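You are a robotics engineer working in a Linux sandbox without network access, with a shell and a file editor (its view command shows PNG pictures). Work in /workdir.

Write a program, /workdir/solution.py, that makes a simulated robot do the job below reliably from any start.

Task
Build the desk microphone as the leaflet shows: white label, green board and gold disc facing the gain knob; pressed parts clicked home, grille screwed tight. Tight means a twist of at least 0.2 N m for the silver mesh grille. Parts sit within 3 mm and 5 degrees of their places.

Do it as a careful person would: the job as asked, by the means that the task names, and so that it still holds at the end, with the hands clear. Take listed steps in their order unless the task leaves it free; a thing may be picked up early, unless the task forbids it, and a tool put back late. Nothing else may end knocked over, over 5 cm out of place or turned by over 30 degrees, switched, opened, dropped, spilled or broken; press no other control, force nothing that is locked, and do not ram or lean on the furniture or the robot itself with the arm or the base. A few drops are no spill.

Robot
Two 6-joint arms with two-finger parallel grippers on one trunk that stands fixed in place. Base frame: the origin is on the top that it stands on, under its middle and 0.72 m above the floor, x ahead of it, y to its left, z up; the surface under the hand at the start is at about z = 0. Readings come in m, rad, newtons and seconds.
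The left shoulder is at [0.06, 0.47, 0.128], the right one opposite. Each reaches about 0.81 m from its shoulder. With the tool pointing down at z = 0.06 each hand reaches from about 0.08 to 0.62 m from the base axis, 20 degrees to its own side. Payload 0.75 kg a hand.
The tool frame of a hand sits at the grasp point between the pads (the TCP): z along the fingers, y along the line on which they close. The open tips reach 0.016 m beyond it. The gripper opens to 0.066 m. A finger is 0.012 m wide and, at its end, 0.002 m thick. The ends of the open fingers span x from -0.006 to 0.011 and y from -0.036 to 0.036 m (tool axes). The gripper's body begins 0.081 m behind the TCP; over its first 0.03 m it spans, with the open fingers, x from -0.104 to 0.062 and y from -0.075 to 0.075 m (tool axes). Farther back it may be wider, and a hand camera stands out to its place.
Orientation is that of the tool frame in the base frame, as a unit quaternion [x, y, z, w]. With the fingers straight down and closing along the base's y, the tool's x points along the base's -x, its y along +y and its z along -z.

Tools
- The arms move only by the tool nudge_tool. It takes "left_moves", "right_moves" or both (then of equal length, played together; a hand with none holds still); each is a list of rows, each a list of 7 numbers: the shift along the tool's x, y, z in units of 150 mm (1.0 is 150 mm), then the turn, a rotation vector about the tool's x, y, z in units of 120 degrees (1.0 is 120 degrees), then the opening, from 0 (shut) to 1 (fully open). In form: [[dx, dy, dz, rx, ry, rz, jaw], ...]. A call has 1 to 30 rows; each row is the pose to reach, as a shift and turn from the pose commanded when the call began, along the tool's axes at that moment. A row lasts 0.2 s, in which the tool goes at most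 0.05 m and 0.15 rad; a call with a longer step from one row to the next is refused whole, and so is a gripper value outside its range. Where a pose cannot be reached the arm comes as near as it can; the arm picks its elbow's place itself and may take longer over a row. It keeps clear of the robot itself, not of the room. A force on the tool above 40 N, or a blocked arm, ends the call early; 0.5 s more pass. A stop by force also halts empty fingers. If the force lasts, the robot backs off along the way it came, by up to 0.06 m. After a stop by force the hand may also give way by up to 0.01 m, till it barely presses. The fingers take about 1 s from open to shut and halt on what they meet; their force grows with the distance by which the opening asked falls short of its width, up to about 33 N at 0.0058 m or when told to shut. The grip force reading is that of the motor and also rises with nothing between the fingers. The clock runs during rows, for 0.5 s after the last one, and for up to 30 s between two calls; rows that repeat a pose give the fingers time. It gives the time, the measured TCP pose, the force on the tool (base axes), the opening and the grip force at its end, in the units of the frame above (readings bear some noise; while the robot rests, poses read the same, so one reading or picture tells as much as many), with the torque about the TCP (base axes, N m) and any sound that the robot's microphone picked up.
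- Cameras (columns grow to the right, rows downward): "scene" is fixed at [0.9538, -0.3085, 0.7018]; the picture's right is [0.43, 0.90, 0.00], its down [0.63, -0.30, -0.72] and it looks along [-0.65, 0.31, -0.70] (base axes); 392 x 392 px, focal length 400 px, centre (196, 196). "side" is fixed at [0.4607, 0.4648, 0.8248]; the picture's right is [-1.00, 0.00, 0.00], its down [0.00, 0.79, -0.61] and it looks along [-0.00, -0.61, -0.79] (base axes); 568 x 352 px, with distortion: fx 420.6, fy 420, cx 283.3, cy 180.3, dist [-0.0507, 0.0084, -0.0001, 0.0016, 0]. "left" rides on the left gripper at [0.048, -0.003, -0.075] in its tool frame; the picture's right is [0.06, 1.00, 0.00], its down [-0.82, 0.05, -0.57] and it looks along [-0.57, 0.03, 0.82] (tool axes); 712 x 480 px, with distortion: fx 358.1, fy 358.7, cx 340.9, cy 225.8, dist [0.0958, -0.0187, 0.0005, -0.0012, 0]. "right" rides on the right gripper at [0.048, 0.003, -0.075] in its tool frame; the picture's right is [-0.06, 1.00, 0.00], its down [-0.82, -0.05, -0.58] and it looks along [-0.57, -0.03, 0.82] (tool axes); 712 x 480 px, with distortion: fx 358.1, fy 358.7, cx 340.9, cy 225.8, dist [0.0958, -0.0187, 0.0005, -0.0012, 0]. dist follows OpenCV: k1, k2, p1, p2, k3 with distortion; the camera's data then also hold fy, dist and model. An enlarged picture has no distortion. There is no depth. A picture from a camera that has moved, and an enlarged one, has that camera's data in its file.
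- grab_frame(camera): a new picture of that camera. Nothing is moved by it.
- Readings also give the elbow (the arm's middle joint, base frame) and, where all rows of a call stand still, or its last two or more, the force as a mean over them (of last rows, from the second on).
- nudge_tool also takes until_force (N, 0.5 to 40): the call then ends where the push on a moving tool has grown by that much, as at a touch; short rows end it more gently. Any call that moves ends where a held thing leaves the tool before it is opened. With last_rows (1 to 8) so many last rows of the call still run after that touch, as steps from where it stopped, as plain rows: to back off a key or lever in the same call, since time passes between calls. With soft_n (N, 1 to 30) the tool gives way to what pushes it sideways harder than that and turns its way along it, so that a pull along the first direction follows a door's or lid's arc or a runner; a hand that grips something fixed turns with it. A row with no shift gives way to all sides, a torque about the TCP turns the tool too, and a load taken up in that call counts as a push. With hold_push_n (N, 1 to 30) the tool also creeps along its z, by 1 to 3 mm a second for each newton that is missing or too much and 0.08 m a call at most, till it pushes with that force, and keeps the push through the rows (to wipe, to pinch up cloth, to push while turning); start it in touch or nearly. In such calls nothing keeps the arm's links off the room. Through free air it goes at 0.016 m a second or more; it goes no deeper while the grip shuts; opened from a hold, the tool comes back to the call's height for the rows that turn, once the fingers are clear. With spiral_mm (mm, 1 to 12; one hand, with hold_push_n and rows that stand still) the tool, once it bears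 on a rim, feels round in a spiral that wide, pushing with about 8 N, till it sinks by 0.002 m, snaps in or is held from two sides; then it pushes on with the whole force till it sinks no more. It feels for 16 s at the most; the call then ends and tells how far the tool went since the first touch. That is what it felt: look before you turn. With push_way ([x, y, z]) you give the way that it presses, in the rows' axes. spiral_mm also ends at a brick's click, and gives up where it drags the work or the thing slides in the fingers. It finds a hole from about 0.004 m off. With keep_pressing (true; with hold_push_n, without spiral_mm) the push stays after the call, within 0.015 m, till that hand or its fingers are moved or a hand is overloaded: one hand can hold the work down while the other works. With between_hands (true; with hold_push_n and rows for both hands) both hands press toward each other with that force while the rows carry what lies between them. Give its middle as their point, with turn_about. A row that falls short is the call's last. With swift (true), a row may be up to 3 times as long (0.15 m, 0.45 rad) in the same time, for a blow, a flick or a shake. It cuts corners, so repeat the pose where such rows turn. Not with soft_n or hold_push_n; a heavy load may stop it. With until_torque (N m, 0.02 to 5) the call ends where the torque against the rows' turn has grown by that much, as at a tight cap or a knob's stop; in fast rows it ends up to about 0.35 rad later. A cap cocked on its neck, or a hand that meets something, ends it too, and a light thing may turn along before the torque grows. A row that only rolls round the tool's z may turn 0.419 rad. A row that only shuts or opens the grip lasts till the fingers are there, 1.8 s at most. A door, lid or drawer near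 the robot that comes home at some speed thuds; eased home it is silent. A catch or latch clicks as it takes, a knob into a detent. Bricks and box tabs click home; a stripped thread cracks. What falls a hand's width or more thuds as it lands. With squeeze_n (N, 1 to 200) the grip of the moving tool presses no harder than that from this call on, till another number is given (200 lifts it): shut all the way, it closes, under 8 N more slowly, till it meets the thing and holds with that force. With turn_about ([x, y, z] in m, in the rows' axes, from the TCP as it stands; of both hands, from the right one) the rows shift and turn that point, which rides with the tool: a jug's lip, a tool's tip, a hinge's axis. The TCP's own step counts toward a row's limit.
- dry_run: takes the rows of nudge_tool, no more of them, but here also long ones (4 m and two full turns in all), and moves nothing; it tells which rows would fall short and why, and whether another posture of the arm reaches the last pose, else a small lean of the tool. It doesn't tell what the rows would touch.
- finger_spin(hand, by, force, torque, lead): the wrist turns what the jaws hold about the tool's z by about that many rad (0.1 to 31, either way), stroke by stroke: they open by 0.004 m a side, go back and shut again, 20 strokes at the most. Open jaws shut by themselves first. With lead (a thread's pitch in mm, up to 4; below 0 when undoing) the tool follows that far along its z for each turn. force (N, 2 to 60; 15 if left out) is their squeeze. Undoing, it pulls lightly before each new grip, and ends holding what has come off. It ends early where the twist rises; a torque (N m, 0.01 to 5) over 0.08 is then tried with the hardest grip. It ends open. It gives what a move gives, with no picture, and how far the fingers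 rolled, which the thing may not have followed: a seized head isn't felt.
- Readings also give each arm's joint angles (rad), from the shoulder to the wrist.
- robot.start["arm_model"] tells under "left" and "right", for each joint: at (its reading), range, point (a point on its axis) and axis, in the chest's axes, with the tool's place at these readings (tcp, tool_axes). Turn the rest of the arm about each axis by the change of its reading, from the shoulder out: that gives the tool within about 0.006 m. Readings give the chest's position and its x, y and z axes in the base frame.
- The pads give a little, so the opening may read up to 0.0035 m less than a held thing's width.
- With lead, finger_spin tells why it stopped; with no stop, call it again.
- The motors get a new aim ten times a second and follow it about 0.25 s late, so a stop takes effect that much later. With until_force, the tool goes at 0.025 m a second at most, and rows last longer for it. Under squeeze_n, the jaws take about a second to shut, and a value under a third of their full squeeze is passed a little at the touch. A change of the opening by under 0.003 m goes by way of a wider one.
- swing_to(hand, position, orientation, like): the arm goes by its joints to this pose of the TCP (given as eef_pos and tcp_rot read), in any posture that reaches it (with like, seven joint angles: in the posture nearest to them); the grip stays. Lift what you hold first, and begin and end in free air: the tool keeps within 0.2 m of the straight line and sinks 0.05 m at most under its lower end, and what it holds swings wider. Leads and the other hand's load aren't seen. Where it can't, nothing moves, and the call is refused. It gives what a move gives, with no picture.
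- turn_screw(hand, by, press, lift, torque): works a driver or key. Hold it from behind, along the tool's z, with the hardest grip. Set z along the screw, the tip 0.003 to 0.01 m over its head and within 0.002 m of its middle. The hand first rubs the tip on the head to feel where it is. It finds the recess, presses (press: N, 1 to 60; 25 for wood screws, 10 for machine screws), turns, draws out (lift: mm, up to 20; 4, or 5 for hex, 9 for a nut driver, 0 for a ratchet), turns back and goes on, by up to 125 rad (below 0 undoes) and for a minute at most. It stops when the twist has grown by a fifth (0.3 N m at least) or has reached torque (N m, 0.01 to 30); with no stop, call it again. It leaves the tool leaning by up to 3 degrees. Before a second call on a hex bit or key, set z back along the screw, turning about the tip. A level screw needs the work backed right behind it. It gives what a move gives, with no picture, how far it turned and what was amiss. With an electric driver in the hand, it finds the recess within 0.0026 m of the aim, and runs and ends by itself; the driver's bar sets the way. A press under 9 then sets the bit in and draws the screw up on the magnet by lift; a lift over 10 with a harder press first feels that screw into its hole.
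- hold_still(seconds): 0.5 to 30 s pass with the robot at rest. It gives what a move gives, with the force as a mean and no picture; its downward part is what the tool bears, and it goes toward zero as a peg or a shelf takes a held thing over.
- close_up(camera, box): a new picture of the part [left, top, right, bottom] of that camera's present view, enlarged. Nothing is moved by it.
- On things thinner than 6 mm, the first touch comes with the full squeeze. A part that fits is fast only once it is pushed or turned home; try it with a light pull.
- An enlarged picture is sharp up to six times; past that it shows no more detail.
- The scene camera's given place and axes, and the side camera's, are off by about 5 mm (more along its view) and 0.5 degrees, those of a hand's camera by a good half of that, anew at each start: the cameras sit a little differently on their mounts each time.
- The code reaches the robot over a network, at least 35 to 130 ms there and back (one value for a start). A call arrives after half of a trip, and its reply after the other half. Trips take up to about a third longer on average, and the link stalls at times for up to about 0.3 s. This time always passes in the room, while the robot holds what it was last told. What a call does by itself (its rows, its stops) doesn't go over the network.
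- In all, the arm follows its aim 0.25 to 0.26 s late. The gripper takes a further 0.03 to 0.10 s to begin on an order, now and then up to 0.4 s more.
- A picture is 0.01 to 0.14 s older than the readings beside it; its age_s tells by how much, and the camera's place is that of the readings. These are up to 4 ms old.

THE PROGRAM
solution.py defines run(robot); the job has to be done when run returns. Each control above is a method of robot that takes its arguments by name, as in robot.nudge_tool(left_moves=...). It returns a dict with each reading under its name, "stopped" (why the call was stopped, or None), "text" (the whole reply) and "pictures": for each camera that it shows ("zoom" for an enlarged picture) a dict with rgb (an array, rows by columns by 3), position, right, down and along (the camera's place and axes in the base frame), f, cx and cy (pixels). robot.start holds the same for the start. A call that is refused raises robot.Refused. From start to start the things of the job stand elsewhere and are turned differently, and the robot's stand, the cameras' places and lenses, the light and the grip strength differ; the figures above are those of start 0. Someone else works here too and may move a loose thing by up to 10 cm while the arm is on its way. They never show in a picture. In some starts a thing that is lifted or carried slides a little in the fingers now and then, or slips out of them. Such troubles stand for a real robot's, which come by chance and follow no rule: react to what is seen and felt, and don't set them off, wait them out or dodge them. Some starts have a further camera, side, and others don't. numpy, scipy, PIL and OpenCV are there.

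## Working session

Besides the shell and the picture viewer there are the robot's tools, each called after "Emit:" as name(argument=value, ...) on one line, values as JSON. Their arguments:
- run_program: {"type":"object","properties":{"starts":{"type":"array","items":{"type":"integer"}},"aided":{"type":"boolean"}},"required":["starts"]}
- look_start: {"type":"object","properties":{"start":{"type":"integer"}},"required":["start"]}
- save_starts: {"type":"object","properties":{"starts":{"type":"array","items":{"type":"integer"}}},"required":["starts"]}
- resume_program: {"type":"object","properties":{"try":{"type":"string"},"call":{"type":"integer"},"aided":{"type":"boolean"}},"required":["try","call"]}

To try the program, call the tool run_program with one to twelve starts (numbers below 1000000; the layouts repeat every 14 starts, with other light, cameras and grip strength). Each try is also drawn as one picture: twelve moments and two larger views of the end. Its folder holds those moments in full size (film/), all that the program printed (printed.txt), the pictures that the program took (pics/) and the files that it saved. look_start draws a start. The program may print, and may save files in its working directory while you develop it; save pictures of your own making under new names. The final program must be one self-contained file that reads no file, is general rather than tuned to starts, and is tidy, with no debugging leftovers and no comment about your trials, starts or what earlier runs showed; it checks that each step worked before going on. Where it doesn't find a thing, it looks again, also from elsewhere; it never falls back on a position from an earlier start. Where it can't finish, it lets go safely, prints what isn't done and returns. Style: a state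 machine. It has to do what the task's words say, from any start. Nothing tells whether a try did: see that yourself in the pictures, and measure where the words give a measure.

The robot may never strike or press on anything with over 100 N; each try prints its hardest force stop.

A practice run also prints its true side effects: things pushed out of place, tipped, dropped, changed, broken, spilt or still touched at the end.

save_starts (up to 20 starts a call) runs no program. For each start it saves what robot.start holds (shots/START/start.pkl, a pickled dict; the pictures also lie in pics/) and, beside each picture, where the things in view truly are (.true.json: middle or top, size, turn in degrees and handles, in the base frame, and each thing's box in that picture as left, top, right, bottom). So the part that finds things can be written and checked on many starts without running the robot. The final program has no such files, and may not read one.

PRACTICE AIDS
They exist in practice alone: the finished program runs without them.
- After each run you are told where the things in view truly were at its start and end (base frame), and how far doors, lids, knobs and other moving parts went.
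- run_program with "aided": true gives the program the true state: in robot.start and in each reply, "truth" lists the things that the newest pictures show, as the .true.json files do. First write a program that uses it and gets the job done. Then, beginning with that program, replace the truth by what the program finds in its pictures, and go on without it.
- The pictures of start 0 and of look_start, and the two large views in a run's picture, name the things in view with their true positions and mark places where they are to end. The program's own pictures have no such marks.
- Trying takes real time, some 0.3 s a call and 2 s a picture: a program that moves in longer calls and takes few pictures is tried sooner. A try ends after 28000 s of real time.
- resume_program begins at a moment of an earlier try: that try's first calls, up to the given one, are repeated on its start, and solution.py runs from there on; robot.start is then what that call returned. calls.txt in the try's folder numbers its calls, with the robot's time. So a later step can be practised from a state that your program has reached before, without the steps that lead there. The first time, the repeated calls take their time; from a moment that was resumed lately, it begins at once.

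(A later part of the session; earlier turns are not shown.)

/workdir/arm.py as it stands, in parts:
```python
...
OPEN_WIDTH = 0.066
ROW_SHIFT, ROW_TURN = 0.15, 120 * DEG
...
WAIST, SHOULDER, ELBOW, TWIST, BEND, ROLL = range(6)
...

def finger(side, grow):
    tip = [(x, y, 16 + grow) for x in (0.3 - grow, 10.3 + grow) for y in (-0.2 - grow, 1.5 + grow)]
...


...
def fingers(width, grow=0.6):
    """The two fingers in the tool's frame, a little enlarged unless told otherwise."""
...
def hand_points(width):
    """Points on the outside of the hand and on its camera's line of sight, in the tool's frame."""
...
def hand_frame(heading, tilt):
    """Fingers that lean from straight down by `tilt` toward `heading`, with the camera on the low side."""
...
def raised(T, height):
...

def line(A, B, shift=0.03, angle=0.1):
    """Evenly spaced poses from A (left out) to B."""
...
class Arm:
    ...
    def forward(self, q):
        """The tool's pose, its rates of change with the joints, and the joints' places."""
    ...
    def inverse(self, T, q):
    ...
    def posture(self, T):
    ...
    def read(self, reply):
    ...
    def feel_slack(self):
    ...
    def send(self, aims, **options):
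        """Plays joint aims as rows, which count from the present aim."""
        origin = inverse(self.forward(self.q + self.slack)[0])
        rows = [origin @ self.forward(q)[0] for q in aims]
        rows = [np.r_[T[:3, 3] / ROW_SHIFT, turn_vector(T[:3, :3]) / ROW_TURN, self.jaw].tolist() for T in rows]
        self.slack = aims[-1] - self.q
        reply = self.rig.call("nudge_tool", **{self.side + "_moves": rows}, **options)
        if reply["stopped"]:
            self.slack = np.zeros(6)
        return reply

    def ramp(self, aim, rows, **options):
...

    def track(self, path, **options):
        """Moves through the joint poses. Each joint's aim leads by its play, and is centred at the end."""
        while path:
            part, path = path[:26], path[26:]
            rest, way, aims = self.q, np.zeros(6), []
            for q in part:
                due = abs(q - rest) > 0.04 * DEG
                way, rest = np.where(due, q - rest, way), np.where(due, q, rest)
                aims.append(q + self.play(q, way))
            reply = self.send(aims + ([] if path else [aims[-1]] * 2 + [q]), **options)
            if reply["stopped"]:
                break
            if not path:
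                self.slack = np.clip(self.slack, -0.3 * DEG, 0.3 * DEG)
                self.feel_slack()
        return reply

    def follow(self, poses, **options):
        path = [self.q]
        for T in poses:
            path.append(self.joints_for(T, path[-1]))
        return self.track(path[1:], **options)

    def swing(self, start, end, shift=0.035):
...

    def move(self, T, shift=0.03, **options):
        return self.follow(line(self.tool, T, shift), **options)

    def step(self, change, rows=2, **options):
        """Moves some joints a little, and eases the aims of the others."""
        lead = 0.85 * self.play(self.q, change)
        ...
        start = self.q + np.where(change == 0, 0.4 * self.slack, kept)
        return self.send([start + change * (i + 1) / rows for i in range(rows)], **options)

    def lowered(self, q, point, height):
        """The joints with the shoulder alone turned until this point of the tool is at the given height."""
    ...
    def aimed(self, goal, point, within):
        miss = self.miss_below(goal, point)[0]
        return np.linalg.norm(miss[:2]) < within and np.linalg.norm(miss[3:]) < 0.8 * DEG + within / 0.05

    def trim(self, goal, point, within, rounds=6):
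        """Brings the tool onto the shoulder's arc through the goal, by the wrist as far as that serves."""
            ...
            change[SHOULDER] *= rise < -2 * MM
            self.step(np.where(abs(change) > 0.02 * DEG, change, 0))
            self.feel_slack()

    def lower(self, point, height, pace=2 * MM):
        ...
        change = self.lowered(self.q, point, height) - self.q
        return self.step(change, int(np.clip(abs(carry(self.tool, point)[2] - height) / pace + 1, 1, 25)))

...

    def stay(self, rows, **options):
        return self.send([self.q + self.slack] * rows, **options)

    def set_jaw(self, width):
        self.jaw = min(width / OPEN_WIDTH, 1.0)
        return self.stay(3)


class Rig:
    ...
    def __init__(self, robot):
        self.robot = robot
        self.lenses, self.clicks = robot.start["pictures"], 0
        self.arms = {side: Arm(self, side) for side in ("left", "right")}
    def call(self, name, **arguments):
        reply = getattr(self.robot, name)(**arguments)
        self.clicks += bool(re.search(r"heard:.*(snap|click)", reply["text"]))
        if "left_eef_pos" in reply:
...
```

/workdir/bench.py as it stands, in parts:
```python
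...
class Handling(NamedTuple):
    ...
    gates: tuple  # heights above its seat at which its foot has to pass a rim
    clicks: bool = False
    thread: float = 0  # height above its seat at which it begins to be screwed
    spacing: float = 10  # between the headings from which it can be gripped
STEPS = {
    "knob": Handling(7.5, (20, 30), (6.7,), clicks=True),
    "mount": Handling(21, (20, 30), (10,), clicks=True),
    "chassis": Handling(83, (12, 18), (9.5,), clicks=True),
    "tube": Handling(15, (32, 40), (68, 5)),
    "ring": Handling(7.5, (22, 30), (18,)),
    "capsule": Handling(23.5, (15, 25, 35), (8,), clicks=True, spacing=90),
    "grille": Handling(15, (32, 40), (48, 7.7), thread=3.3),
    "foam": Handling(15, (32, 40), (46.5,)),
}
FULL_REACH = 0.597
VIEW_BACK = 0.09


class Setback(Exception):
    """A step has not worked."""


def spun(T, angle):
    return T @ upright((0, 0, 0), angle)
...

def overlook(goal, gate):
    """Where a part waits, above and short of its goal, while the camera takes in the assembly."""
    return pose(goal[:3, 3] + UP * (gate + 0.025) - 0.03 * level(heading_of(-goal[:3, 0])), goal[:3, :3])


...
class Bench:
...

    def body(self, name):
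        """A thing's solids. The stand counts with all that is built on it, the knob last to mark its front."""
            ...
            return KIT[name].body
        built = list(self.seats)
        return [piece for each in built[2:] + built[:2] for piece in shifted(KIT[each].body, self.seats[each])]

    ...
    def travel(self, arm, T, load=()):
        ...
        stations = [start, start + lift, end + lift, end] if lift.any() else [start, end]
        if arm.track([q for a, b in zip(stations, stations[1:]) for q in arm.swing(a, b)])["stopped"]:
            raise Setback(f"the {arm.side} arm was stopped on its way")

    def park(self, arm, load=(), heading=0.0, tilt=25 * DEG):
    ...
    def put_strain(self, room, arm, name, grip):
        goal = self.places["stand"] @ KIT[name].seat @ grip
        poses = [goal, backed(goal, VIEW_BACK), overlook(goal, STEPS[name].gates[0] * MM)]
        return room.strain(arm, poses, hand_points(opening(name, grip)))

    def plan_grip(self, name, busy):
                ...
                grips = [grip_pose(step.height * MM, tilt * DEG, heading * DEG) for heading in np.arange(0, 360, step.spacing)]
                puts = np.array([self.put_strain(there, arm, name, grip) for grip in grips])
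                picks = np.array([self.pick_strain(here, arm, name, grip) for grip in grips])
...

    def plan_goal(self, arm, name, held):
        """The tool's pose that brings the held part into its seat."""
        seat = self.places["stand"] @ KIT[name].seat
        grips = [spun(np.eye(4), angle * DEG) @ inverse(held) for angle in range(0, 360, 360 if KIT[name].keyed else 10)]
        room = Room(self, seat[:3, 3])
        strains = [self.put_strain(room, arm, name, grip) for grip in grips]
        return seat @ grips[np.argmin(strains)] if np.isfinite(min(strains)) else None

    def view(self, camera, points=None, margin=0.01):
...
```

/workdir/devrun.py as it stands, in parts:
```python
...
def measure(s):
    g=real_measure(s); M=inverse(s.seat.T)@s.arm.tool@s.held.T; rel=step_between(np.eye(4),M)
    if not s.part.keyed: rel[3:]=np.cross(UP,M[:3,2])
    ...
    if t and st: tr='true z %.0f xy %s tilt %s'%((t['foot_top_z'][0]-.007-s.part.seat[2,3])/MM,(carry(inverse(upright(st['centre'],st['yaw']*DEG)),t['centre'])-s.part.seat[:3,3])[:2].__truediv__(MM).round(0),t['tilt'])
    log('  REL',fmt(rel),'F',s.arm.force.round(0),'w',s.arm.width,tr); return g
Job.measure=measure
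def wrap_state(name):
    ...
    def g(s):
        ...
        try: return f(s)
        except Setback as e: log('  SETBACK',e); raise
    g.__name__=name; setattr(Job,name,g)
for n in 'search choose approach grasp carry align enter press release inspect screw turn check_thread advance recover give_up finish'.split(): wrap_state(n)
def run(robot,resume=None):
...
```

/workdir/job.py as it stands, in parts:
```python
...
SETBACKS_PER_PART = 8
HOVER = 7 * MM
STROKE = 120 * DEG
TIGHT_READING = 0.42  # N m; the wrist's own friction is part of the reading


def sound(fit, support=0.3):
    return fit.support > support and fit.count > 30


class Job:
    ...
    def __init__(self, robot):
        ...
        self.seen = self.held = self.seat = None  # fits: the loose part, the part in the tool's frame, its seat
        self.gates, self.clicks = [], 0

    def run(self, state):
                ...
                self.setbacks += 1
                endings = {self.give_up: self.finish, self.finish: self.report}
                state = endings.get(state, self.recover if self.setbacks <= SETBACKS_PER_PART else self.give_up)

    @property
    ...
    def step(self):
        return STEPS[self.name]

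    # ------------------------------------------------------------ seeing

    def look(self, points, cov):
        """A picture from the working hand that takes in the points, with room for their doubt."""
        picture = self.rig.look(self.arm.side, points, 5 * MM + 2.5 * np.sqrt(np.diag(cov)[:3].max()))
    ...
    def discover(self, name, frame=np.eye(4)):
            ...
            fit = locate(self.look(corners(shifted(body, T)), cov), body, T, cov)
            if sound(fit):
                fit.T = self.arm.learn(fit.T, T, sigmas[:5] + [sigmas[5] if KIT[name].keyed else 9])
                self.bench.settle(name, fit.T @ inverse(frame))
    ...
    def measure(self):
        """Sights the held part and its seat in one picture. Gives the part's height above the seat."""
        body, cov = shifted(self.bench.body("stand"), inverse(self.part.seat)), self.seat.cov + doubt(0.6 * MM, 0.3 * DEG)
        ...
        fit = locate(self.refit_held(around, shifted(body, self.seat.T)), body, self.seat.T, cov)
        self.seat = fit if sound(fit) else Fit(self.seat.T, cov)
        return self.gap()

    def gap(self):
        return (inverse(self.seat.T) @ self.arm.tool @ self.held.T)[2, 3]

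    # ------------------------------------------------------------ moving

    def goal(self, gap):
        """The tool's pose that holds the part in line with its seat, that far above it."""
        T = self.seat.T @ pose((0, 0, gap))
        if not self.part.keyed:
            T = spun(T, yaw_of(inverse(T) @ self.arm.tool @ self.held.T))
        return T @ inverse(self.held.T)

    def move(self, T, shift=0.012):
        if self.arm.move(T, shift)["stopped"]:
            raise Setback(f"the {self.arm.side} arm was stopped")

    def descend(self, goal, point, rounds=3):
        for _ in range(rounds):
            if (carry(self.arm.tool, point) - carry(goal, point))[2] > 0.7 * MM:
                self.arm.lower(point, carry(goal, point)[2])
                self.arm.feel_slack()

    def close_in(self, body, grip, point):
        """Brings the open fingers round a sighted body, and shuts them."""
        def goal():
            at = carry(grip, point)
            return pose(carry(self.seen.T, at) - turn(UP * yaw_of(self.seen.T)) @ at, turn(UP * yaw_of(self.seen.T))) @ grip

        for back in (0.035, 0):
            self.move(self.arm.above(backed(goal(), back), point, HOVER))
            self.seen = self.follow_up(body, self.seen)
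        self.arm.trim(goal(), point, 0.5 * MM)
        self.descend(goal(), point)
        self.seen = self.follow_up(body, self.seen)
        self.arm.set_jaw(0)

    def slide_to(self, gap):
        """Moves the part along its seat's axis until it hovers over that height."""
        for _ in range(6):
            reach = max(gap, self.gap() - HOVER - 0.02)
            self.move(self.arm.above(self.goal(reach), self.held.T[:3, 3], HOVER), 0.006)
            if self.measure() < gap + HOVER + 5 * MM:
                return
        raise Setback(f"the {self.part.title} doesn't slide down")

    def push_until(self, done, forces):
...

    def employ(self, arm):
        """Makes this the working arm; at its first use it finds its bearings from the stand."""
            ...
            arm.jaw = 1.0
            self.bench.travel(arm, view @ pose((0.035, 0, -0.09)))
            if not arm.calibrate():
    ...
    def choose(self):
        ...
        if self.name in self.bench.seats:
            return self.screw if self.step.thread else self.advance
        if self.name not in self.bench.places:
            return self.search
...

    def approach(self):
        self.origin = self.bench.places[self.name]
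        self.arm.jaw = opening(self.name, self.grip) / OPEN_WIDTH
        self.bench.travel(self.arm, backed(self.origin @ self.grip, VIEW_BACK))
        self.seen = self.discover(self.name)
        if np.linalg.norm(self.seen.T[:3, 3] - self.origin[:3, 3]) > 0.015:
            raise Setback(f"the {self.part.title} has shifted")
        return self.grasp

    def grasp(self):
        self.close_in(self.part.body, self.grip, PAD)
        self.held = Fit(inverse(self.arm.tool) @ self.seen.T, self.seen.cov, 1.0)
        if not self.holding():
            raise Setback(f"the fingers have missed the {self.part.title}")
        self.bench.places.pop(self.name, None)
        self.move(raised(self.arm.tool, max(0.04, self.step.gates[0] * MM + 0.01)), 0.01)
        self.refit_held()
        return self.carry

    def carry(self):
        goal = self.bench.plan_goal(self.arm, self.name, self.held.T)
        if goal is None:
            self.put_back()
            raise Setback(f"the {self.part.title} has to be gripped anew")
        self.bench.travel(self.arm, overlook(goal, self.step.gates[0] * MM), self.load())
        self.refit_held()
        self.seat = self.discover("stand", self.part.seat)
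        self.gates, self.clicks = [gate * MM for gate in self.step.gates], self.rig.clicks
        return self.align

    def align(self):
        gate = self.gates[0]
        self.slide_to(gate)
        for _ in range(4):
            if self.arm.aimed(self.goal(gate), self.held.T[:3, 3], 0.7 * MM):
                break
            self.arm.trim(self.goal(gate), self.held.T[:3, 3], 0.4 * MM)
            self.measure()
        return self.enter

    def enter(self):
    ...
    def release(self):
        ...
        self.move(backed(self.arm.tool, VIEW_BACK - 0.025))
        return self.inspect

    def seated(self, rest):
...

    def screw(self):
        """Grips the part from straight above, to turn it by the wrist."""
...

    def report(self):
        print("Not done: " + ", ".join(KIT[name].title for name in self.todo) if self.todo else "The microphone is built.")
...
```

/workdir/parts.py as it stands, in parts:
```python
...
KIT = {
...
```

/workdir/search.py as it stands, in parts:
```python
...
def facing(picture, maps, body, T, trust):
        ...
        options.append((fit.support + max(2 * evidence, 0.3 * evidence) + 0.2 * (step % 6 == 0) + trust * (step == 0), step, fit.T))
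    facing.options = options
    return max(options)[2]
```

View /workdir/pics/m.png

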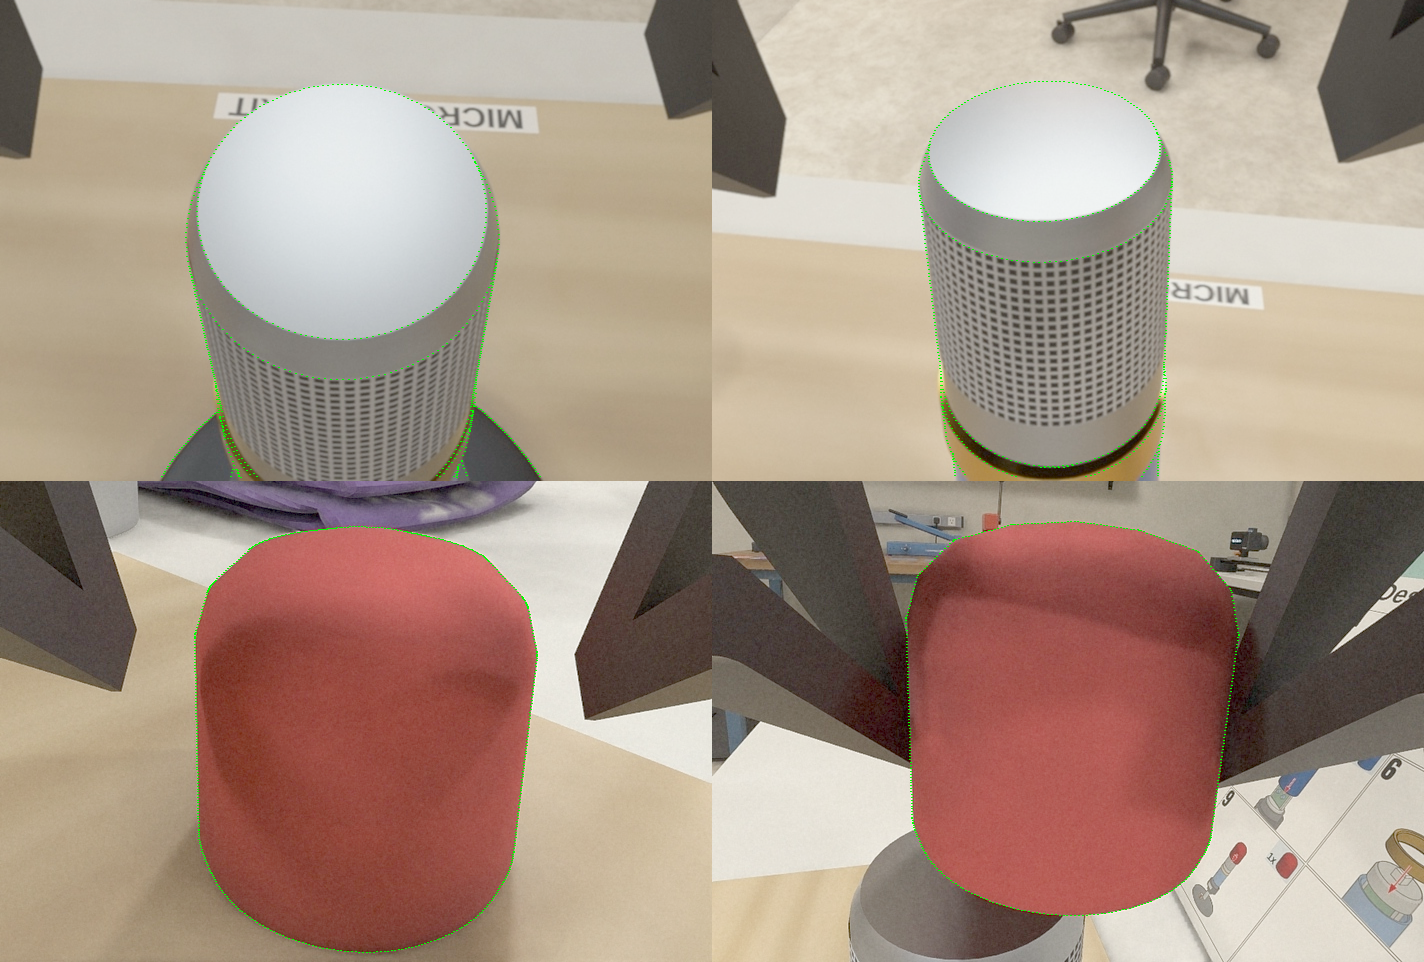

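```bash
cd /workdir && mkdir -p bak/v1 && cp *.py bak/v1/ && python3 - <<'EOF'
def edit(f,pairs):
    s=open(f).read()
    for a,b in pairs:
        assert s.count(a)==1,(f,a,s.count(a))
        s=s.replace(a,b)
    open(f,'w').write(s)
edit('search.py',[("    facing.options = options\n","")])
edit('arm.py',[
('''        """Plays joint aims as rows, which count from the present aim."""
        origin = inverse(self.forward(self.q + self.slack)[0])
        rows = [origin @ self.forward(q)[0] for q in aims]
        rows = [np.r_[T[:3, 3] / ROW_SHIFT, turn_vector(T[:3, :3]) / ROW_TURN, self.jaw].tolist() for T in rows]
        self.slack = aims[-1] - self.q
        reply = self.rig.call("nudge_tool", **{self.side + "_moves": rows}, **options)
        if reply["stopped"]:
            self.slack = np.zeros(6)
        return reply
''','''        """Plays joint aims as rows, which count from the present aim. Tells whether they ran without a stop."""
        poses = [self.forward(self.q + self.slack)[0]]
        for q in aims:
            poses += line(poses[-1], self.forward(q)[0], 0.048, 0.145)
        for first in range(0, len(poses) - 1, 30):
            rows = [inverse(poses[first]) @ T for T in poses[first + 1:first + 31]]
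            rows = [np.r_[T[:3, 3] / ROW_SHIFT, turn_vector(T[:3, :3]) / ROW_TURN, self.jaw].tolist() for T in rows]
            if self.rig.call("nudge_tool", **{self.side + "_moves": rows}, **options)["stopped"]:
                self.slack = np.zeros(6)
                return False
        self.slack = aims[-1] - self.q
        return True
'''),
('''    def track(self, path, **options):
        """Moves through the joint poses. Each joint's aim leads by its play, and is centred at the end."""
        while path:
            part, path = path[:26], path[26:]
            rest, way, aims = self.q, np.zeros(6), []
            for q in part:
                due = abs(q - rest) > 0.04 * DEG
                way, rest = np.where(due, q - rest, way), np.where(due, q, rest)
                aims.append(q + self.play(q, way))
            reply = self.send(aims + ([] if path else [aims[-1]] * 2 + [q]), **options)
            if reply["stopped"]:
                break
            if not path:
                self.slack = np.clip(self.slack, -0.3 * DEG, 0.3 * DEG)
                self.feel_slack()
        return reply

    def follow(self, poses, **options):
        path = [self.q]
        for T in poses:
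            path.append(self.joints_for(T, path[-1]))
        return self.track(path[1:], **options)
''','''    def track(self, path):
        """Moves through the joint poses. Each joint's aim leads by its play, and is centred at the end."""
        rest, way, aims = self.q, np.zeros(6), []
        for q in path:
            due = abs(q - rest) > 0.04 * DEG
            way, rest = np.where(due, q - rest, way), np.where(due, q, rest)
            aims.append(q + self.play(q, way))
        if not self.send(aims + [aims[-1]] * 2 + [path[-1]]):
            raise Setback(f"the {self.side} arm was stopped on its way")
        self.slack = np.clip(self.slack, -0.3 * DEG, 0.3 * DEG)
        self.feel_slack()
'''),
('''    def move(self, T, shift=0.03, **options):
        return self.follow(line(self.tool, T, shift), **options)

    def step(self, change, rows=2, **options):
''','''    def move(self, *poses, pace=12 * MM):
        """Takes the tool along straight lines through the poses."""
        path = [self.q]
        for A, B in zip([self.tool, *poses], poses):
            for T in line(A, B, pace, 0.1):
                path.append(self.joints_for(T, path[-1]))
        if abs(np.diff(path, axis=0)).max() > 0.5:
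            raise Setback(f"the {self.side} arm is at the end of its reach")
        self.track(path[1:])

    def step(self, change, rows=2):
'''),
('''        return self.send([start + change * (i + 1) / rows for i in range(rows)], **options)

    def lowered''','''        self.send([start + change * (i + 1) / rows for i in range(rows)])
        self.feel_slack()

    def lowered'''),
('''        return np.linalg.norm(miss[:2]) < within and np.linalg.norm(miss[3:]) < 0.8 * DEG + within / 0.05

    def trim(self, goal, point, within, rounds=6):''','''        return np.linalg.norm(miss[:2]) < within and np.linalg.norm(miss[3:5]) < 2.2 * DEG and abs(miss[5]) < 1.2 * DEG

    def trim(self, goal, point, within, rounds=4):'''),
('''            self.step(np.where(abs(change) > 0.02 * DEG, change, 0))
            self.feel_slack()
''','''            self.step(np.where(abs(change) > 0.02 * DEG, change, 0))
'''),
("        return self.step(change, int(np.clip(","        self.step(change, int(np.clip("),
("def line(A, B, shift=0.03, angle=0.1):","def line(A, B, shift, angle):"),
('''    def stay(self, rows, **options):
        return self.send([self.q + self.slack] * rows, **options)

    def set_jaw(self, width):
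        self.jaw = min(width / OPEN_WIDTH, 1.0)
        return self.stay(3)
''','''    def set_jaw(self, width):
        self.jaw = min(width / OPEN_WIDTH, 1.0)
        self.send([self.q + self.slack] * 3)
'''),
('''def finger(side, grow):''','''class Setback(Exception):
    """A step has not worked."""


def finger(side, grow):'''),
])
edit('bench.py',[
('''class Setback(Exception):
    """A step has not worked."""


''',''),
('''    clicks: bool = False
''','''    aside: float  # how far beside the assembly it is held so as not to hide it
    clicks: bool = False
'''),
('''    "knob": Handling(7.5, (20, 30), (6.7,), clicks=True),
    "mount": Handling(21, (20, 30), (10,), clicks=True),
    "chassis": Handling(83, (12, 18), (9.5,), clicks=True),
    "tube": Handling(15, (32, 40), (68, 5)),
    "ring": Handling(7.5, (22, 30), (18,)),
    "capsule": Handling(23.5, (15, 25, 35), (8,), clicks=True, spacing=90),
    "grille": Handling(15, (32, 40), (48, 7.7), thread=3.3),
    "foam": Handling(15, (32, 40), (46.5,)),''','''    "knob": Handling(7.5, (20, 30), (6.7,), 0, clicks=True),
    "mount": Handling(21, (20, 30), (10,), 60, clicks=True),
    "chassis": Handling(83, (12, 18), (11.8,), 70, clicks=True),
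    "tube": Handling(15, (32, 40), (68, 5), 65),
    "ring": Handling(7.5, (22, 30), (18,), 0),
    "capsule": Handling(23, (15, 25, 35), (8,), 0, clicks=True, spacing=90),
    "grille": Handling(15, (32, 40), (48, 7.7), 65, thread=3.3),
    "foam": Handling(15, (32, 40), (46.5,), 70),'''),
('''def overlook(goal, gate):
    """Where a part waits, above and short of its goal, while the camera takes in the assembly."""
    return pose(goal[:3, 3] + UP * (gate + 0.025) - 0.03 * level(heading_of(-goal[:3, 0])), goal[:3, :3])
''','''def viewpoint(T):
    """The pose from which the camera takes in a part gripped at T, and what is under it."""
    return T @ pose((0.035, 0, -VIEW_BACK))


def overlooks(goal, step):
    """Where a part can wait, above and short of its goal, while the camera takes in the assembly."""
    ahead = level(heading_of(-goal[:3, 0]))
    offset = UP * (step.gates[0] * MM + LEEWAY) - 0.04 * ahead
    return [pose(goal[:3, 3] + offset + aside * MM * np.cross(UP, ahead), goal[:3, :3]) for aside in {step.aside, -step.aside}]
'''),
("VIEW_BACK = 0.09\n","VIEW_BACK = 0.09\nLEEWAY = 0.022\n"),
('''        if arm.track([q for a, b in zip(stations, stations[1:]) for q in arm.swing(a, b)])["stopped"]:
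            raise Setback(f"the {arm.side} arm was stopped on its way")
''','''        arm.track([q for a, b in zip(stations, stations[1:]) for q in arm.swing(a, b)])
'''),
('''        goal = self.places["stand"] @ KIT[name].seat @ grip
        poses = [goal, backed(goal, VIEW_BACK), overlook(goal, STEPS[name].gates[0] * MM)]
        return room.strain(arm, poses, hand_points(opening(name, grip)))
''','''        """The strain of putting the part in, and the pose from which to sight the assembly before that."""
        goal, step = self.places["stand"] @ KIT[name].seat @ grip, STEPS[name]
        hand = hand_points(opening(name, grip))
        strain = room.strain(arm, [goal, raised(goal, step.gates[0] * MM + LEEWAY), viewpoint(goal)], hand)
        if np.isinf(strain):
            return strain, None
        laden = np.r_[hand, carry(inverse(grip), corners(KIT[name].body))]
        beside, T = min(((room.strain(arm, [T], laden), T) for T in overlooks(goal, step)), key=lambda option: option[0])
        return max(strain, beside), T
'''),
("np.array([self.put_strain(there, arm, name, grip) for grip in grips])","np.array([self.put_strain(there, arm, name, grip)[0] for grip in grips])"),
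('''    def plan_goal(self, arm, name, held):
        """The tool's pose that brings the held part into its seat."""
        seat = self.places["stand"] @ KIT[name].seat
''','''    def plan_overlook(self, arm, name, held):
        """The best pose from which to bring the held part to its seat, or None."""
        seat = self.places["stand"] @ KIT[name].seat
'''),
('''        strains = [self.put_strain(room, arm, name, grip) for grip in grips]
        return seat @ grips[np.argmin(strains)] if np.isfinite(min(strains)) else None
''','''        strain, T = min((self.put_strain(room, arm, name, grip) for grip in grips), key=lambda option: option[0])
        return T if np.isfinite(strain) else None
'''),
])
EOF
grep -n "stopped\|self.move(\|arm.move(" job.py arm.py bench.py | cut -c1-170
```

```text
job.py:126:        if self.arm.move(T, shift)["stopped"]:
job.py:127:            raise Setback(f"the {self.arm.side} arm was stopped")
job.py:142:            self.move(self.arm.above(backed(goal(), back), point, HOVER))
job.py:153:            self.move(self.arm.above(self.goal(reach), self.held.T[:3, 3], HOVER), 0.006)
job.py:170:        self.move(backed(self.arm.tool, 0.025), 0.008)
job.py:233:        self.move(raised(self.arm.tool, max(0.04, self.step.gates[0] * MM + 0.01)), 0.01)
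job.py:286:        self.move(backed(self.arm.tool, VIEW_BACK - 0.025))
job.py:341:                if arm.push(q, 5, np.zeros(3), rows, until_torque=0.2)["stopped"] and self.tighten(q):
job.py:351:            if self.arm.ramp(q, int(abs(q[ROLL] - self.arm.q[ROLL]) / 0.13) + 2)["stopped"]:
job.py:352:                raise Setback(f"the {self.arm.side} arm was stopped")
job.py:366:        self.move(raised(self.arm.tool, 0.02))
job.py:367:        self.move(pose(axis) @ backed(grip_pose(0.03, 15 * DEG, heading_of(axis - self.arm.shoulder)), VIEW_BACK - 0.02))
job.py:382:            self.move(raised(self.arm.tool, max(self.step.gates[0] * MM + 0.02 - self.gap(), 0.005) if over else 0.02), 0.006)
job.py:386:                self.move(backed(self.arm.tool, 0.04))
job.py:393:        self.move(self.arm.above(goal, PAD, HOVER))
arm.py:225:            if self.rig.call("nudge_tool", **{self.side + "_moves": rows}, **options)["stopped"]:
arm.py:243:            raise Setback(f"the {self.side} arm was stopped on its way")
```

```bash
cd /workdir && python3 - <<'EOF'
s=open('job.py').read()
def sub(a,b):
    global s
    assert s.count(a)==1,(a,s.count(a)); s=s.replace(a,b)
def between(a,b,new):
    global s
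    i=s.index(a); j=s.index(b,i); s=s[:i]+new+s[j:]
sub('''HOVER = 7 * MM
''','''HOVER = 7 * MM
# Offsets to try when a part catches on a rim: mm away from the camera, and degrees about its axis.
TRIALS = [(0, 0), (0, 0), (1.3, 2), (-1.3, -2), (1.3, -2), (-1.3, 2)]
''')
sub('''def sound(fit, support=0.3):
    return fit.support > support and fit.count > 30
''','''def sound(fit, support=0.3, count=30):
    return fit.support > support and fit.count > count
''')
sub("self.gates, self.clicks = [], 0","self.gates, self.catches = [], 0")
sub('''            if sound(fit):
                fit.T = self.arm.learn''','''            if sound(fit, count=80):
                fit.T = self.arm.learn''')
sub('''        self.seat = fit if sound(fit) else Fit(self.seat.T, cov)
        return self.gap()

    def gap(self):
        return (inverse(self.seat.T) @ self.arm.tool @ self.held.T)[2, 3]
''','''        if fit.count > 50 and fit.support < 0.15:
            raise Setback(f"the camera has lost the seat of the {self.part.title}")
        self.seat = fit if sound(fit) else Fit(self.seat.T, cov)

    def gap(self):
        """The held part's height above its seat."""
        return (inverse(self.seat.T) @ self.arm.tool @ self.held.T)[2, 3]

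    def askew(self):
        return lean_of(self.grip @ self.held.T) > 15 * DEG
''')
sub("in one picture. Gives the part's height above the seat.","in one picture.")
between("    def goal(self, gap):","    def employ(self, arm):",'''    def goal(self, gap):
        """The tool's pose that holds the part in line with its seat, that far above it."""
        shift, angle = TRIALS[self.catches]
        T = pose(shift * MM * level(heading_of(-self.arm.tool[:3, 0]))) @ self.seat.T @ pose((0, 0, gap))
        return spun(T, angle * DEG if self.part.keyed else yaw_of(inverse(T) @ self.arm.tool @ self.held.T)) @ inverse(self.held.T)

    def descend(self, goal, point, rounds=3):
        for _ in range(rounds):
            if (carry(self.arm.tool, point) - carry(goal, point))[2] > 0.7 * MM:
                self.arm.lower(point, carry(goal, point)[2])

    def close_in(self, body, grip, point):
        """Brings the open fingers round a sighted body, and shuts them."""
        def goal():
            at = carry(grip, point)
            return pose(carry(self.seen.T, at) - turn(UP * yaw_of(self.seen.T)) @ at, turn(UP * yaw_of(self.seen.T))) @ grip

        for back in (0.035, 0):
            self.arm.move(self.arm.above(backed(goal(), back), point, HOVER))
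            self.seen = self.follow_up(body, self.seen)
        self.arm.trim(goal(), point, 0.9 * MM)
        self.descend(goal(), point)
        self.seen = self.follow_up(body, self.seen)
        self.arm.set_jaw(0)

    def take_hold(self):
        self.close_in(self.part.body, self.grip, PAD)
        self.held = Fit(inverse(self.arm.tool) @ self.seen.T, self.seen.cov, 1.0)
        if not self.holding():
            raise Setback(f"the fingers have missed the {self.part.title}")

    def hover(self, gap):
        return self.arm.above(self.goal(gap), self.foot, HOVER)

    def slide_to(self, gap):
        """Moves the part along its seat's axis until it hovers over that height."""
        while not gap + 3 * MM < self.gap() < gap + HOVER + 5 * MM:
            before = self.gap()
            self.arm.move(self.hover(max(gap, before - HOVER - 0.016)), pace=6 * MM)
            self.measure()
            if before < gap + HOVER:
                break
            if self.gap() > max(before - 5 * MM, gap + HOVER + 5 * MM) or self.askew():
                raise Setback(f"the {self.part.title} doesn't slide down")

    def push_until(self, done, forces):
        for force in forces:
            if done() or self.askew():
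                break
            self.arm.push(self.arm.joints_for(self.goal(self.gap()), self.arm.q), force, self.foot)
            self.measure()
        return done()

    def let_go(self, width):
        self.arm.ramp(self.arm.q, 3)
        self.arm.set_jaw(width)
        self.held = None
        self.arm.move(backed(self.arm.tool, 0.035), pace=8 * MM)

    def put_back(self):
        """Sets the held part down where it was taken from, so that it rights itself in the fingers."""
        pads = carry(inverse(self.held.T), PAD) - carry(self.grip, PAD)
        goal = self.origin @ pose(pads) @ self.grip
        self.bench.travel(self.arm, raised(goal, 0.04), self.load())
        self.arm.move(self.arm.above(goal, PAD, 2 * HOVER))
        self.descend(goal, PAD)
        self.bench.settle(self.name, self.origin)
        self.let_go(opening(self.name, self.grip))

''')
sub('''        return STEPS[self.name]
''','''        return STEPS[self.name]

    @property
    def foot(self):
        return self.held.T[:3, 3]
''')
sub("self.bench.travel(arm, view @ pose((0.035, 0, -0.09)))","self.bench.travel(arm, viewpoint(view))")
sub("            return self.screw if self.step.thread else self.advance\n","            return self.inspect\n")
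between("    def approach(self):","    def screw(self):",'''    def approach(self):
        self.origin, self.seat = self.bench.places[self.name], None
        self.arm.jaw = opening(self.name, self.grip) / OPEN_WIDTH
        self.bench.travel(self.arm, backed(self.origin @ self.grip, VIEW_BACK))
        self.seen = self.discover(self.name)
        return self.grasp if np.linalg.norm(self.seen.T[:3, 3] - self.origin[:3, 3]) < 0.015 else self.choose

    def grasp(self):
        self.take_hold()
        self.origin = self.bench.places.pop(self.name)
        self.arm.move(raised(self.arm.tool, 0.03), pace=0.01)
        self.refit_held()
        return self.carry

    def carry(self):
        self.seat = None
        overlook = None if self.askew() else self.bench.plan_overlook(self.arm, self.name, self.held.T)
        if overlook is None:
            self.put_back()
            raise Setback(f"the {self.part.title} has to be gripped anew")
        self.bench.travel(self.arm, overlook, self.load())
        self.refit_held()
        self.gates, self.catches, self.rig.clicked = [gate * MM for gate in self.step.gates], 0, False
        self.seat = self.discover("stand", self.part.seat)
        self.arm.move(self.goal(self.gates[0] + LEEWAY), self.hover(self.gates[0]))
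        self.measure()
        return self.align

    def align(self):
        gate = self.gates[0]
        self.slide_to(gate)
        for _ in range(3):
            if self.arm.aimed(self.goal(gate), self.foot, 0.9 * MM):
                break
            self.arm.trim(self.goal(gate), self.foot, 0.7 * MM)
            self.measure()
        return self.enter

    def enter(self):
        """Lowers the part past the next rim. If it catches, it is helped in only when it is well in line."""
        gate = self.gates[0]
        self.descend(self.goal(max(gate - 5 * MM, self.step.thread * MM)), self.foot, 1)
        self.measure()
        forces = (7, 11) if self.arm.aimed(self.goal(self.gap()), self.foot, 1.8 * MM) else ()
        if self.push_until(lambda: self.gap() < gate - 2.8 * MM or self.rig.clicked, forces):
            self.gates = [] if self.rig.clicked else self.gates[1:]
            return self.align if self.gates else self.press
        if self.catches + 1 == len(TRIALS) or self.askew():
            raise Setback(f"the {self.part.title} keeps catching on a rim")
        self.catches += 1
        return self.align

    def press(self):
        rest = self.step.thread * MM
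        if self.gap() > rest + HOVER + 5 * MM:
            self.slide_to(rest)
        if self.gap() > rest + 3 * MM:
            self.descend(self.goal(rest), self.foot, 1)
            self.measure()
        if self.step.clicks:
            home = self.push_until(lambda: self.rig.clicked, (11, 16, 21, 26, 30))
        else:
            self.push_until(lambda: False, (7,))
            home = self.push_until(lambda: self.gap() < rest + 2 * MM, (11, 15, 19))
        if not home:
            raise Setback(f"the {self.part.title} doesn't go home")
        return self.release

    def release(self):
        self.left_at = max(self.gap(), 0)
        self.grip = inverse(self.seat.T @ pose((0, 0, self.gap()))) @ self.arm.tool
        self.bench.seats[self.name] = self.part.seat @ pose((0, 0, self.step.thread * MM))
        self.let_go(opening(self.name, self.grip))
        return self.inspect

    def sight_on_stand(self, heights):
        """Sights the part near one of these heights over its seat. Gives its pose from the seat, or None."""
        body, others = self.part.body, shifted(self.bench.body("stand", without=self.name), inverse(self.part.seat))
        self.seat = self.discover("stand", self.part.seat)
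        guesses = [pose((0, 0, height)) for height in heights]
        picture = self.rig.look(self.arm.side, corners([piece for T in guesses for piece in shifted(body, self.seat.T @ T)]), 0.03)
        fingers_only = picture.screen
        picture.screen = fingers_only + shifted(body, self.seat.T @ guesses[0])
        base = locate(picture, others, self.seat.T, doubt(1 * MM, 0.3 * DEG)).T
        picture.screen = fingers_only + shifted(others, base)
        fits = [locate(picture, body, base @ T, doubt([0.5 * MM, 0.5 * MM, 2.5 * MM], 1.5 * DEG)) for T in guesses]
        self.seen = max(fits, key=lambda fit: fit.support)
        return inverse(base) @ self.seen.T if sound(self.seen, 0.2) else None

    def inspect(self):
        """Checks that the part is down on its seat, or on its thread, and in line."""
        rest = (self.bench.seats[self.name] - self.part.seat)[2, 3]
        self.bench.travel(self.arm, viewpoint(self.bench.places["stand"] @ self.part.seat @ pose((0, 0, self.left_at)) @ self.grip))
        off = self.sight_on_stand([rest] if self.left_at < rest + 2.5 * MM else [rest, self.left_at])
        if off is not None:
            aside, height, lean = np.hypot(*off[:2, 3]), off[2, 3], lean_of(off)
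            print(f"The {self.part.title} is {aside / MM:.1f} mm beside and {height / MM:.1f} mm above its place, and leans {lean / DEG:.1f} degrees.")
        if self.rig.clicked if self.step.clicks else off is not None and max(aside, height - rest) < 2.6 * MM and lean < 4.5 * DEG:
            return self.screw if rest else self.advance
        del self.bench.seats[self.name]
        if off is None:
            raise Setback(f"the {self.part.title} isn't on the stand")
        return self.regrip

    def regrip(self):
        """Takes hold again of a part that is on the stand but not home."""
        self.count_setback(f"the {self.part.title} isn't home")
        self.take_hold()
        self.measure()
        self.gates, self.catches = [gate * MM for gate in self.step.gates if gate * MM < self.gap() + 2.8 * MM], 0
        return self.align if self.gates else self.press

''')
open('job.py','w').write(s)
EOF
python3 - <<'EOF'
import pickle,numpy as np,glob
for f in sorted(glob.glob('/workdir/runs/024_start*/survey.pkl')):
    t=pickle.load(open(f,'rb'))[1]; c=np.array(t['microphone desk stand']['centre'][:2])
    print(f.split('/')[3],c,t['microphone desk stand']['yaw'],'L %.3f R %.3f'%(np.linalg.norm(c-(.06,.47)),np.linalg.norm(c-(.06,-.47))))
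EOF
```

```text
024_start0 [ 0.36  -0.074] 136.0 L 0.621 R 0.497
024_start10 [0.295 0.008] 44.0 L 0.518 R 0.533
024_start11 [ 0.351 -0.066] 135.0 L 0.610 R 0.498
024_start12 [ 0.369 -0.064] 134.0 L 0.617 R 0.510
024_start13 [ 0.274 -0.014] 48.0 L 0.529 R 0.504
024_start2 [ 0.361 -0.073] 135.0 L 0.621 R 0.498
024_start4 [ 0.374 -0.082] 137.0 L 0.635 R 0.499
024_start5 [ 0.352 -0.055] 134.0 L 0.601 R 0.507
024_start6 [0.293 0.001] 44.0 L 0.524 R 0.525
024_start8 [ 0.364 -0.072] 134.0 L 0.621 R 0.501
```

```bash
cd /workdir && python3 - <<'EOF'
s=open('job.py').read()
def sub(a,b):
    global s
    assert s.count(a)==1,(a,s.count(a)); s=s.replace(a,b)
def between(a,b,new):
    global s
    i=s.index(a); j=s.index(b,i); s=s[:i]+new+s[j:]
sub('''                endings = {self.give_up: self.finish, self.finish: self.report}
                state = endings.get(state, self.recover if self.setbacks <= SETBACKS_PER_PART else self.give_up)
''','''                remedy = getattr(trouble, "remedy", None) or self.recover
                endings = {self.give_up: self.finish, self.finish: self.report}
                state = endings.get(state, remedy if self.setbacks <= SETBACKS_PER_PART else self.give_up)
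''')
sub("self.gates, self.catches = [], 0\n","self.gates, self.catches, self.left_at = [], 0, 0.0\n")
sub('''        return self.grasp if np.linalg.norm(self.seen.T[:3, 3] - self.origin[:3, 3]) < 0.015 else self.choose
''','''        if np.linalg.norm(self.seen.T[:3, 3] - self.origin[:3, 3]) > 0.015:
            raise Setback(f"the {self.part.title} has shifted", self.choose)
        return self.grasp
''')
sub('''        del self.bench.seats[self.name]
        if off is None:
            raise Setback(f"the {self.part.title} isn't on the stand")
        return self.regrip
''','''        if off is not None:
            raise Setback(f"the {self.part.title} isn't home", self.regrip)
        del self.bench.seats[self.name]
        raise Setback(f"the {self.part.title} isn't on the stand", self.search)
''')
sub('''        self.count_setback(f"the {self.part.title} isn't home")
        self.take_hold()
''','''        self.take_hold()
        del self.bench.seats[self.name]
''')
sub('''        self.arm.move(backed(self.arm.tool, 0.035), pace=8 * MM)
''','''        self.back_off()

    def back_off(self, distance=0.035):
        T = backed(self.arm.tool, distance)
        if self.arm.posture(T)[1] < FULL_REACH:
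            self.arm.move(T, pace=8 * MM)
        else:
            self.arm.lower(np.zeros(3), T[2, 3])
''')
between("    def screw(self):","    def report(self):",'''    def screw(self):
        """Grips the part from straight above, to turn it by the wrist."""
        frame = self.bench.seats[self.name]
        axis = self.bench.places["stand"] @ frame
        arm = min(self.rig.arms.values(), key=lambda arm: np.linalg.norm((axis[:3, 3] - arm.shoulder)[:2]))
        heading = heading_of(axis[:3, 3] - arm.shoulder) - yaw_of(axis)
        above = pose(UP * 0.032, hand_frame(heading, 0))
        if arm.posture(axis @ above)[1] > FULL_REACH:
            raise Setback(f"the {self.part.title} is out of reach from above")
        self.employ(arm)
        arm.jaw, self.grip, self.left_at = 1.0, grip_pose(0.02, 25 * DEG, heading), 0.0
        self.bench.travel(arm, viewpoint(axis @ self.grip))
        self.seen = self.discover("stand", frame)
        self.close_in(shifted(self.bench.body("stand"), inverse(frame)), above, np.zeros(3))
        return self.turn

    def turn(self):
        arm, q = self.arm, self.arm.q.copy()
        for _ in range(12):
            self.roll_back(q, -STROKE)
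            arm.set_jaw(0)
            if abs(arm.width - 2 * self.part.radius + 1 * MM) > 4 * MM:
                raise Setback(f"the fingers have missed the {self.part.title}")
            while q[ROLL] < STROKE - 5 * DEG:
                rows = int(np.ceil(min(STROKE - q[ROLL], STROKE) / (4.1 * DEG)))
                q[ROLL] = min(q[ROLL] + STROKE, STROKE)
                if not arm.push(q, 5, np.zeros(3), rows, until_torque=0.2) and self.tighten(q):
                    self.bench.seats[self.name] = self.part.seat
                    self.roll_back(q, 0)
                    arm.move(backed(self.seen.T @ self.grip, VIEW_BACK))
                    return self.inspect
        raise Setback(f"the {self.part.title} doesn't get tight")

    def roll_back(self, q, roll):
        self.arm.ramp(self.arm.q, 2)
        self.arm.set_jaw(OPEN_WIDTH)
        q[ROLL] = roll
        if not self.arm.ramp(q, int(abs(roll - self.arm.q[ROLL]) / 0.14) + 2):
            raise Setback(f"the {self.arm.side} arm was stopped")

    def tighten(self, q):
        """Turns on degree by degree, and tells whether the twist then shows the part to be tight."""
        q[ROLL], twists = self.arm.q[ROLL], []
        while len(twists) < 16 and max(twists, default=0) < TIGHT_READING:
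            q[ROLL] += 1 * DEG
            self.arm.push(q, 5, np.zeros(3), 3)
            twists.append(self.arm.moment[2])
        print(f"The twist reads {max(twists):.2f} N m.")
        return max(twists) >= TIGHT_READING or np.median(twists[-5:]) > 0.33

    def advance(self):
        print(f"The {self.part.title} is in place.")
        self.todo, self.setbacks, self.seat = self.todo[1:], 0, None
        return self.choose

    def committed(self):
        """Whether the part last held is on the stand, so that it had best be left there."""
        return self.held and self.seat and (len(self.gates) < len(self.step.gates) or not self.holding())

    def recover(self):
        """Gets the hand clear, with the part if it still holds it."""
        if self.committed():
            return self.release
        if self.holding():
            self.arm.move(raised(self.arm.tool, LEEWAY), pace=6 * MM)
        elif self.arm and self.arm.jaw == 0:
            self.let_go(OPEN_WIDTH)
        elif self.arm and self.arm.tool[2, 3] < 0.24:
            self.back_off()
        return self.choose

    def give_up(self):
        if self.holding() and not self.committed():
            self.arm.move(raised(self.arm.tool, LEEWAY), pace=6 * MM)
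            self.put_back()
        return self.finish

    def finish(self):
        if self.arm and self.arm.jaw == 0:
            self.let_go(OPEN_WIDTH)
        for arm in self.rig.arms.values():
            self.bench.park(arm)
        return self.report

''')
open('job.py','w').write(s)
def edit(f,pairs):
    s=open(f).read()
    for a,b in pairs:
        assert s.count(a)==1,(f,a,s.count(a))
        s=s.replace(a,b)
    open(f,'w').write(s)
edit('arm.py',[
('''    """A step has not worked."""
''','''    """A step has not worked. It may name the state that makes up for it."""

    def __init__(self, trouble, remedy=None):
        super().__init__(trouble)
        self.remedy = remedy
'''),
('''self.lenses, self.clicks = robot.start["pictures"], 0''','''self.lenses, self.clicked = robot.start["pictures"], False'''),
('''self.clicks += bool(''','''self.clicked |= bool('''),
('''        for first in range(0, len(poses) - 1, 30):
            rows = [inverse(poses[first]) @ T for T in poses[first + 1:first + 31]]
''','''        rows_per_call = min(30, int(2.6 / max(np.linalg.norm(step_between(A, B)[3:]) + 1e-3 for A, B in zip(poses, poses[1:]))))
        for first in range(0, len(poses) - 1, rows_per_call):
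            rows = [inverse(poses[first]) @ T for T in poses[first + 1:first + 1 + rows_per_call]]
'''),
])
edit('bench.py',[
('''    def body(self, name):''','''    def body(self, name, without=None):'''),
('''        built = list(self.seats)
''','''        built = [each for each in self.seats if each != without]
'''),
])
s=open('devrun.py').read()
s=s.replace("g=real_measure(s);","g=real_measure(s);").replace("screw turn check_thread advance","regrip screw turn advance").replace("except Setback as e: log('  SETBACK',e); raise","except Exception as e: log('  SETBACK',e); raise")
s=s.replace("log('  REL',fmt(rel),","log('  REL',fmt(rel),'c%d'%s.catches,")
open('devrun.py','w').write(s)
EOF
cat > solution.py <<'EOF'
import sys; sys.path.insert(0,'/workdir')
import devrun
def run(robot): devrun.run(robot)
EOF
cat t17.py; python3 -c "import devrun"; python3 -m pyflakes job.py 2>&1 | grep -v "may be undefined\|unable to detect" | head
```

```text
from sv import *
from bench import *
import time
class R: pass
for s in STARTS:
    r=R(); r.start=pickle.load(open('shots/%d/start.pkl'%s,'rb')); rig=Rig(r); b=Bench(rig); pics,T=load(s); b.board=T.pop('board'); b.places=T; busy=None; row=[]; t0=time.time()
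    for k in STEPS:
        try: arm,grip=b.plan_grip(k,busy)
        except Setback as e: row.append(k+' FAIL'); continue
        G=T[k]@grip; p=b.pick_strain(Room(b,T[k][:3,3]),arm,k,grip); del b.places[k]; goal=b.plan_goal(arm,k,inverse(grip)); u=b.put_strain(Room(b,(T['stand']@KIT[k].seat)[:3,3]),arm,k,goal)
        q0,r0=arm.posture(G); q1,r1=arm.posture(goal); busy=arm; b.seats[k]=KIT[k].seat
        row.append('%-4s %s t%2.0f %4.1f(%.2f %4.0f %3.0f) %4.1f(%.2f %4.0f %3.0f)'%(k[:4],arm.side[0],np.degrees(np.arccos(-G[2,2])),p,r0,*np.degrees(q0[3:5]),u,r1,*np.degrees(q1[3:5])))
    print(s,'%.0f s'%(time.time()-t0)); 
    if s in(0,8,6,13):
        for i in range(0,8,2): print('   ',' | '.join(row[i:i+2]))
    else: print('   ',' '.join(x[:12]+x[12:15] for x in row))
python3.13: No module named pyflakes
```

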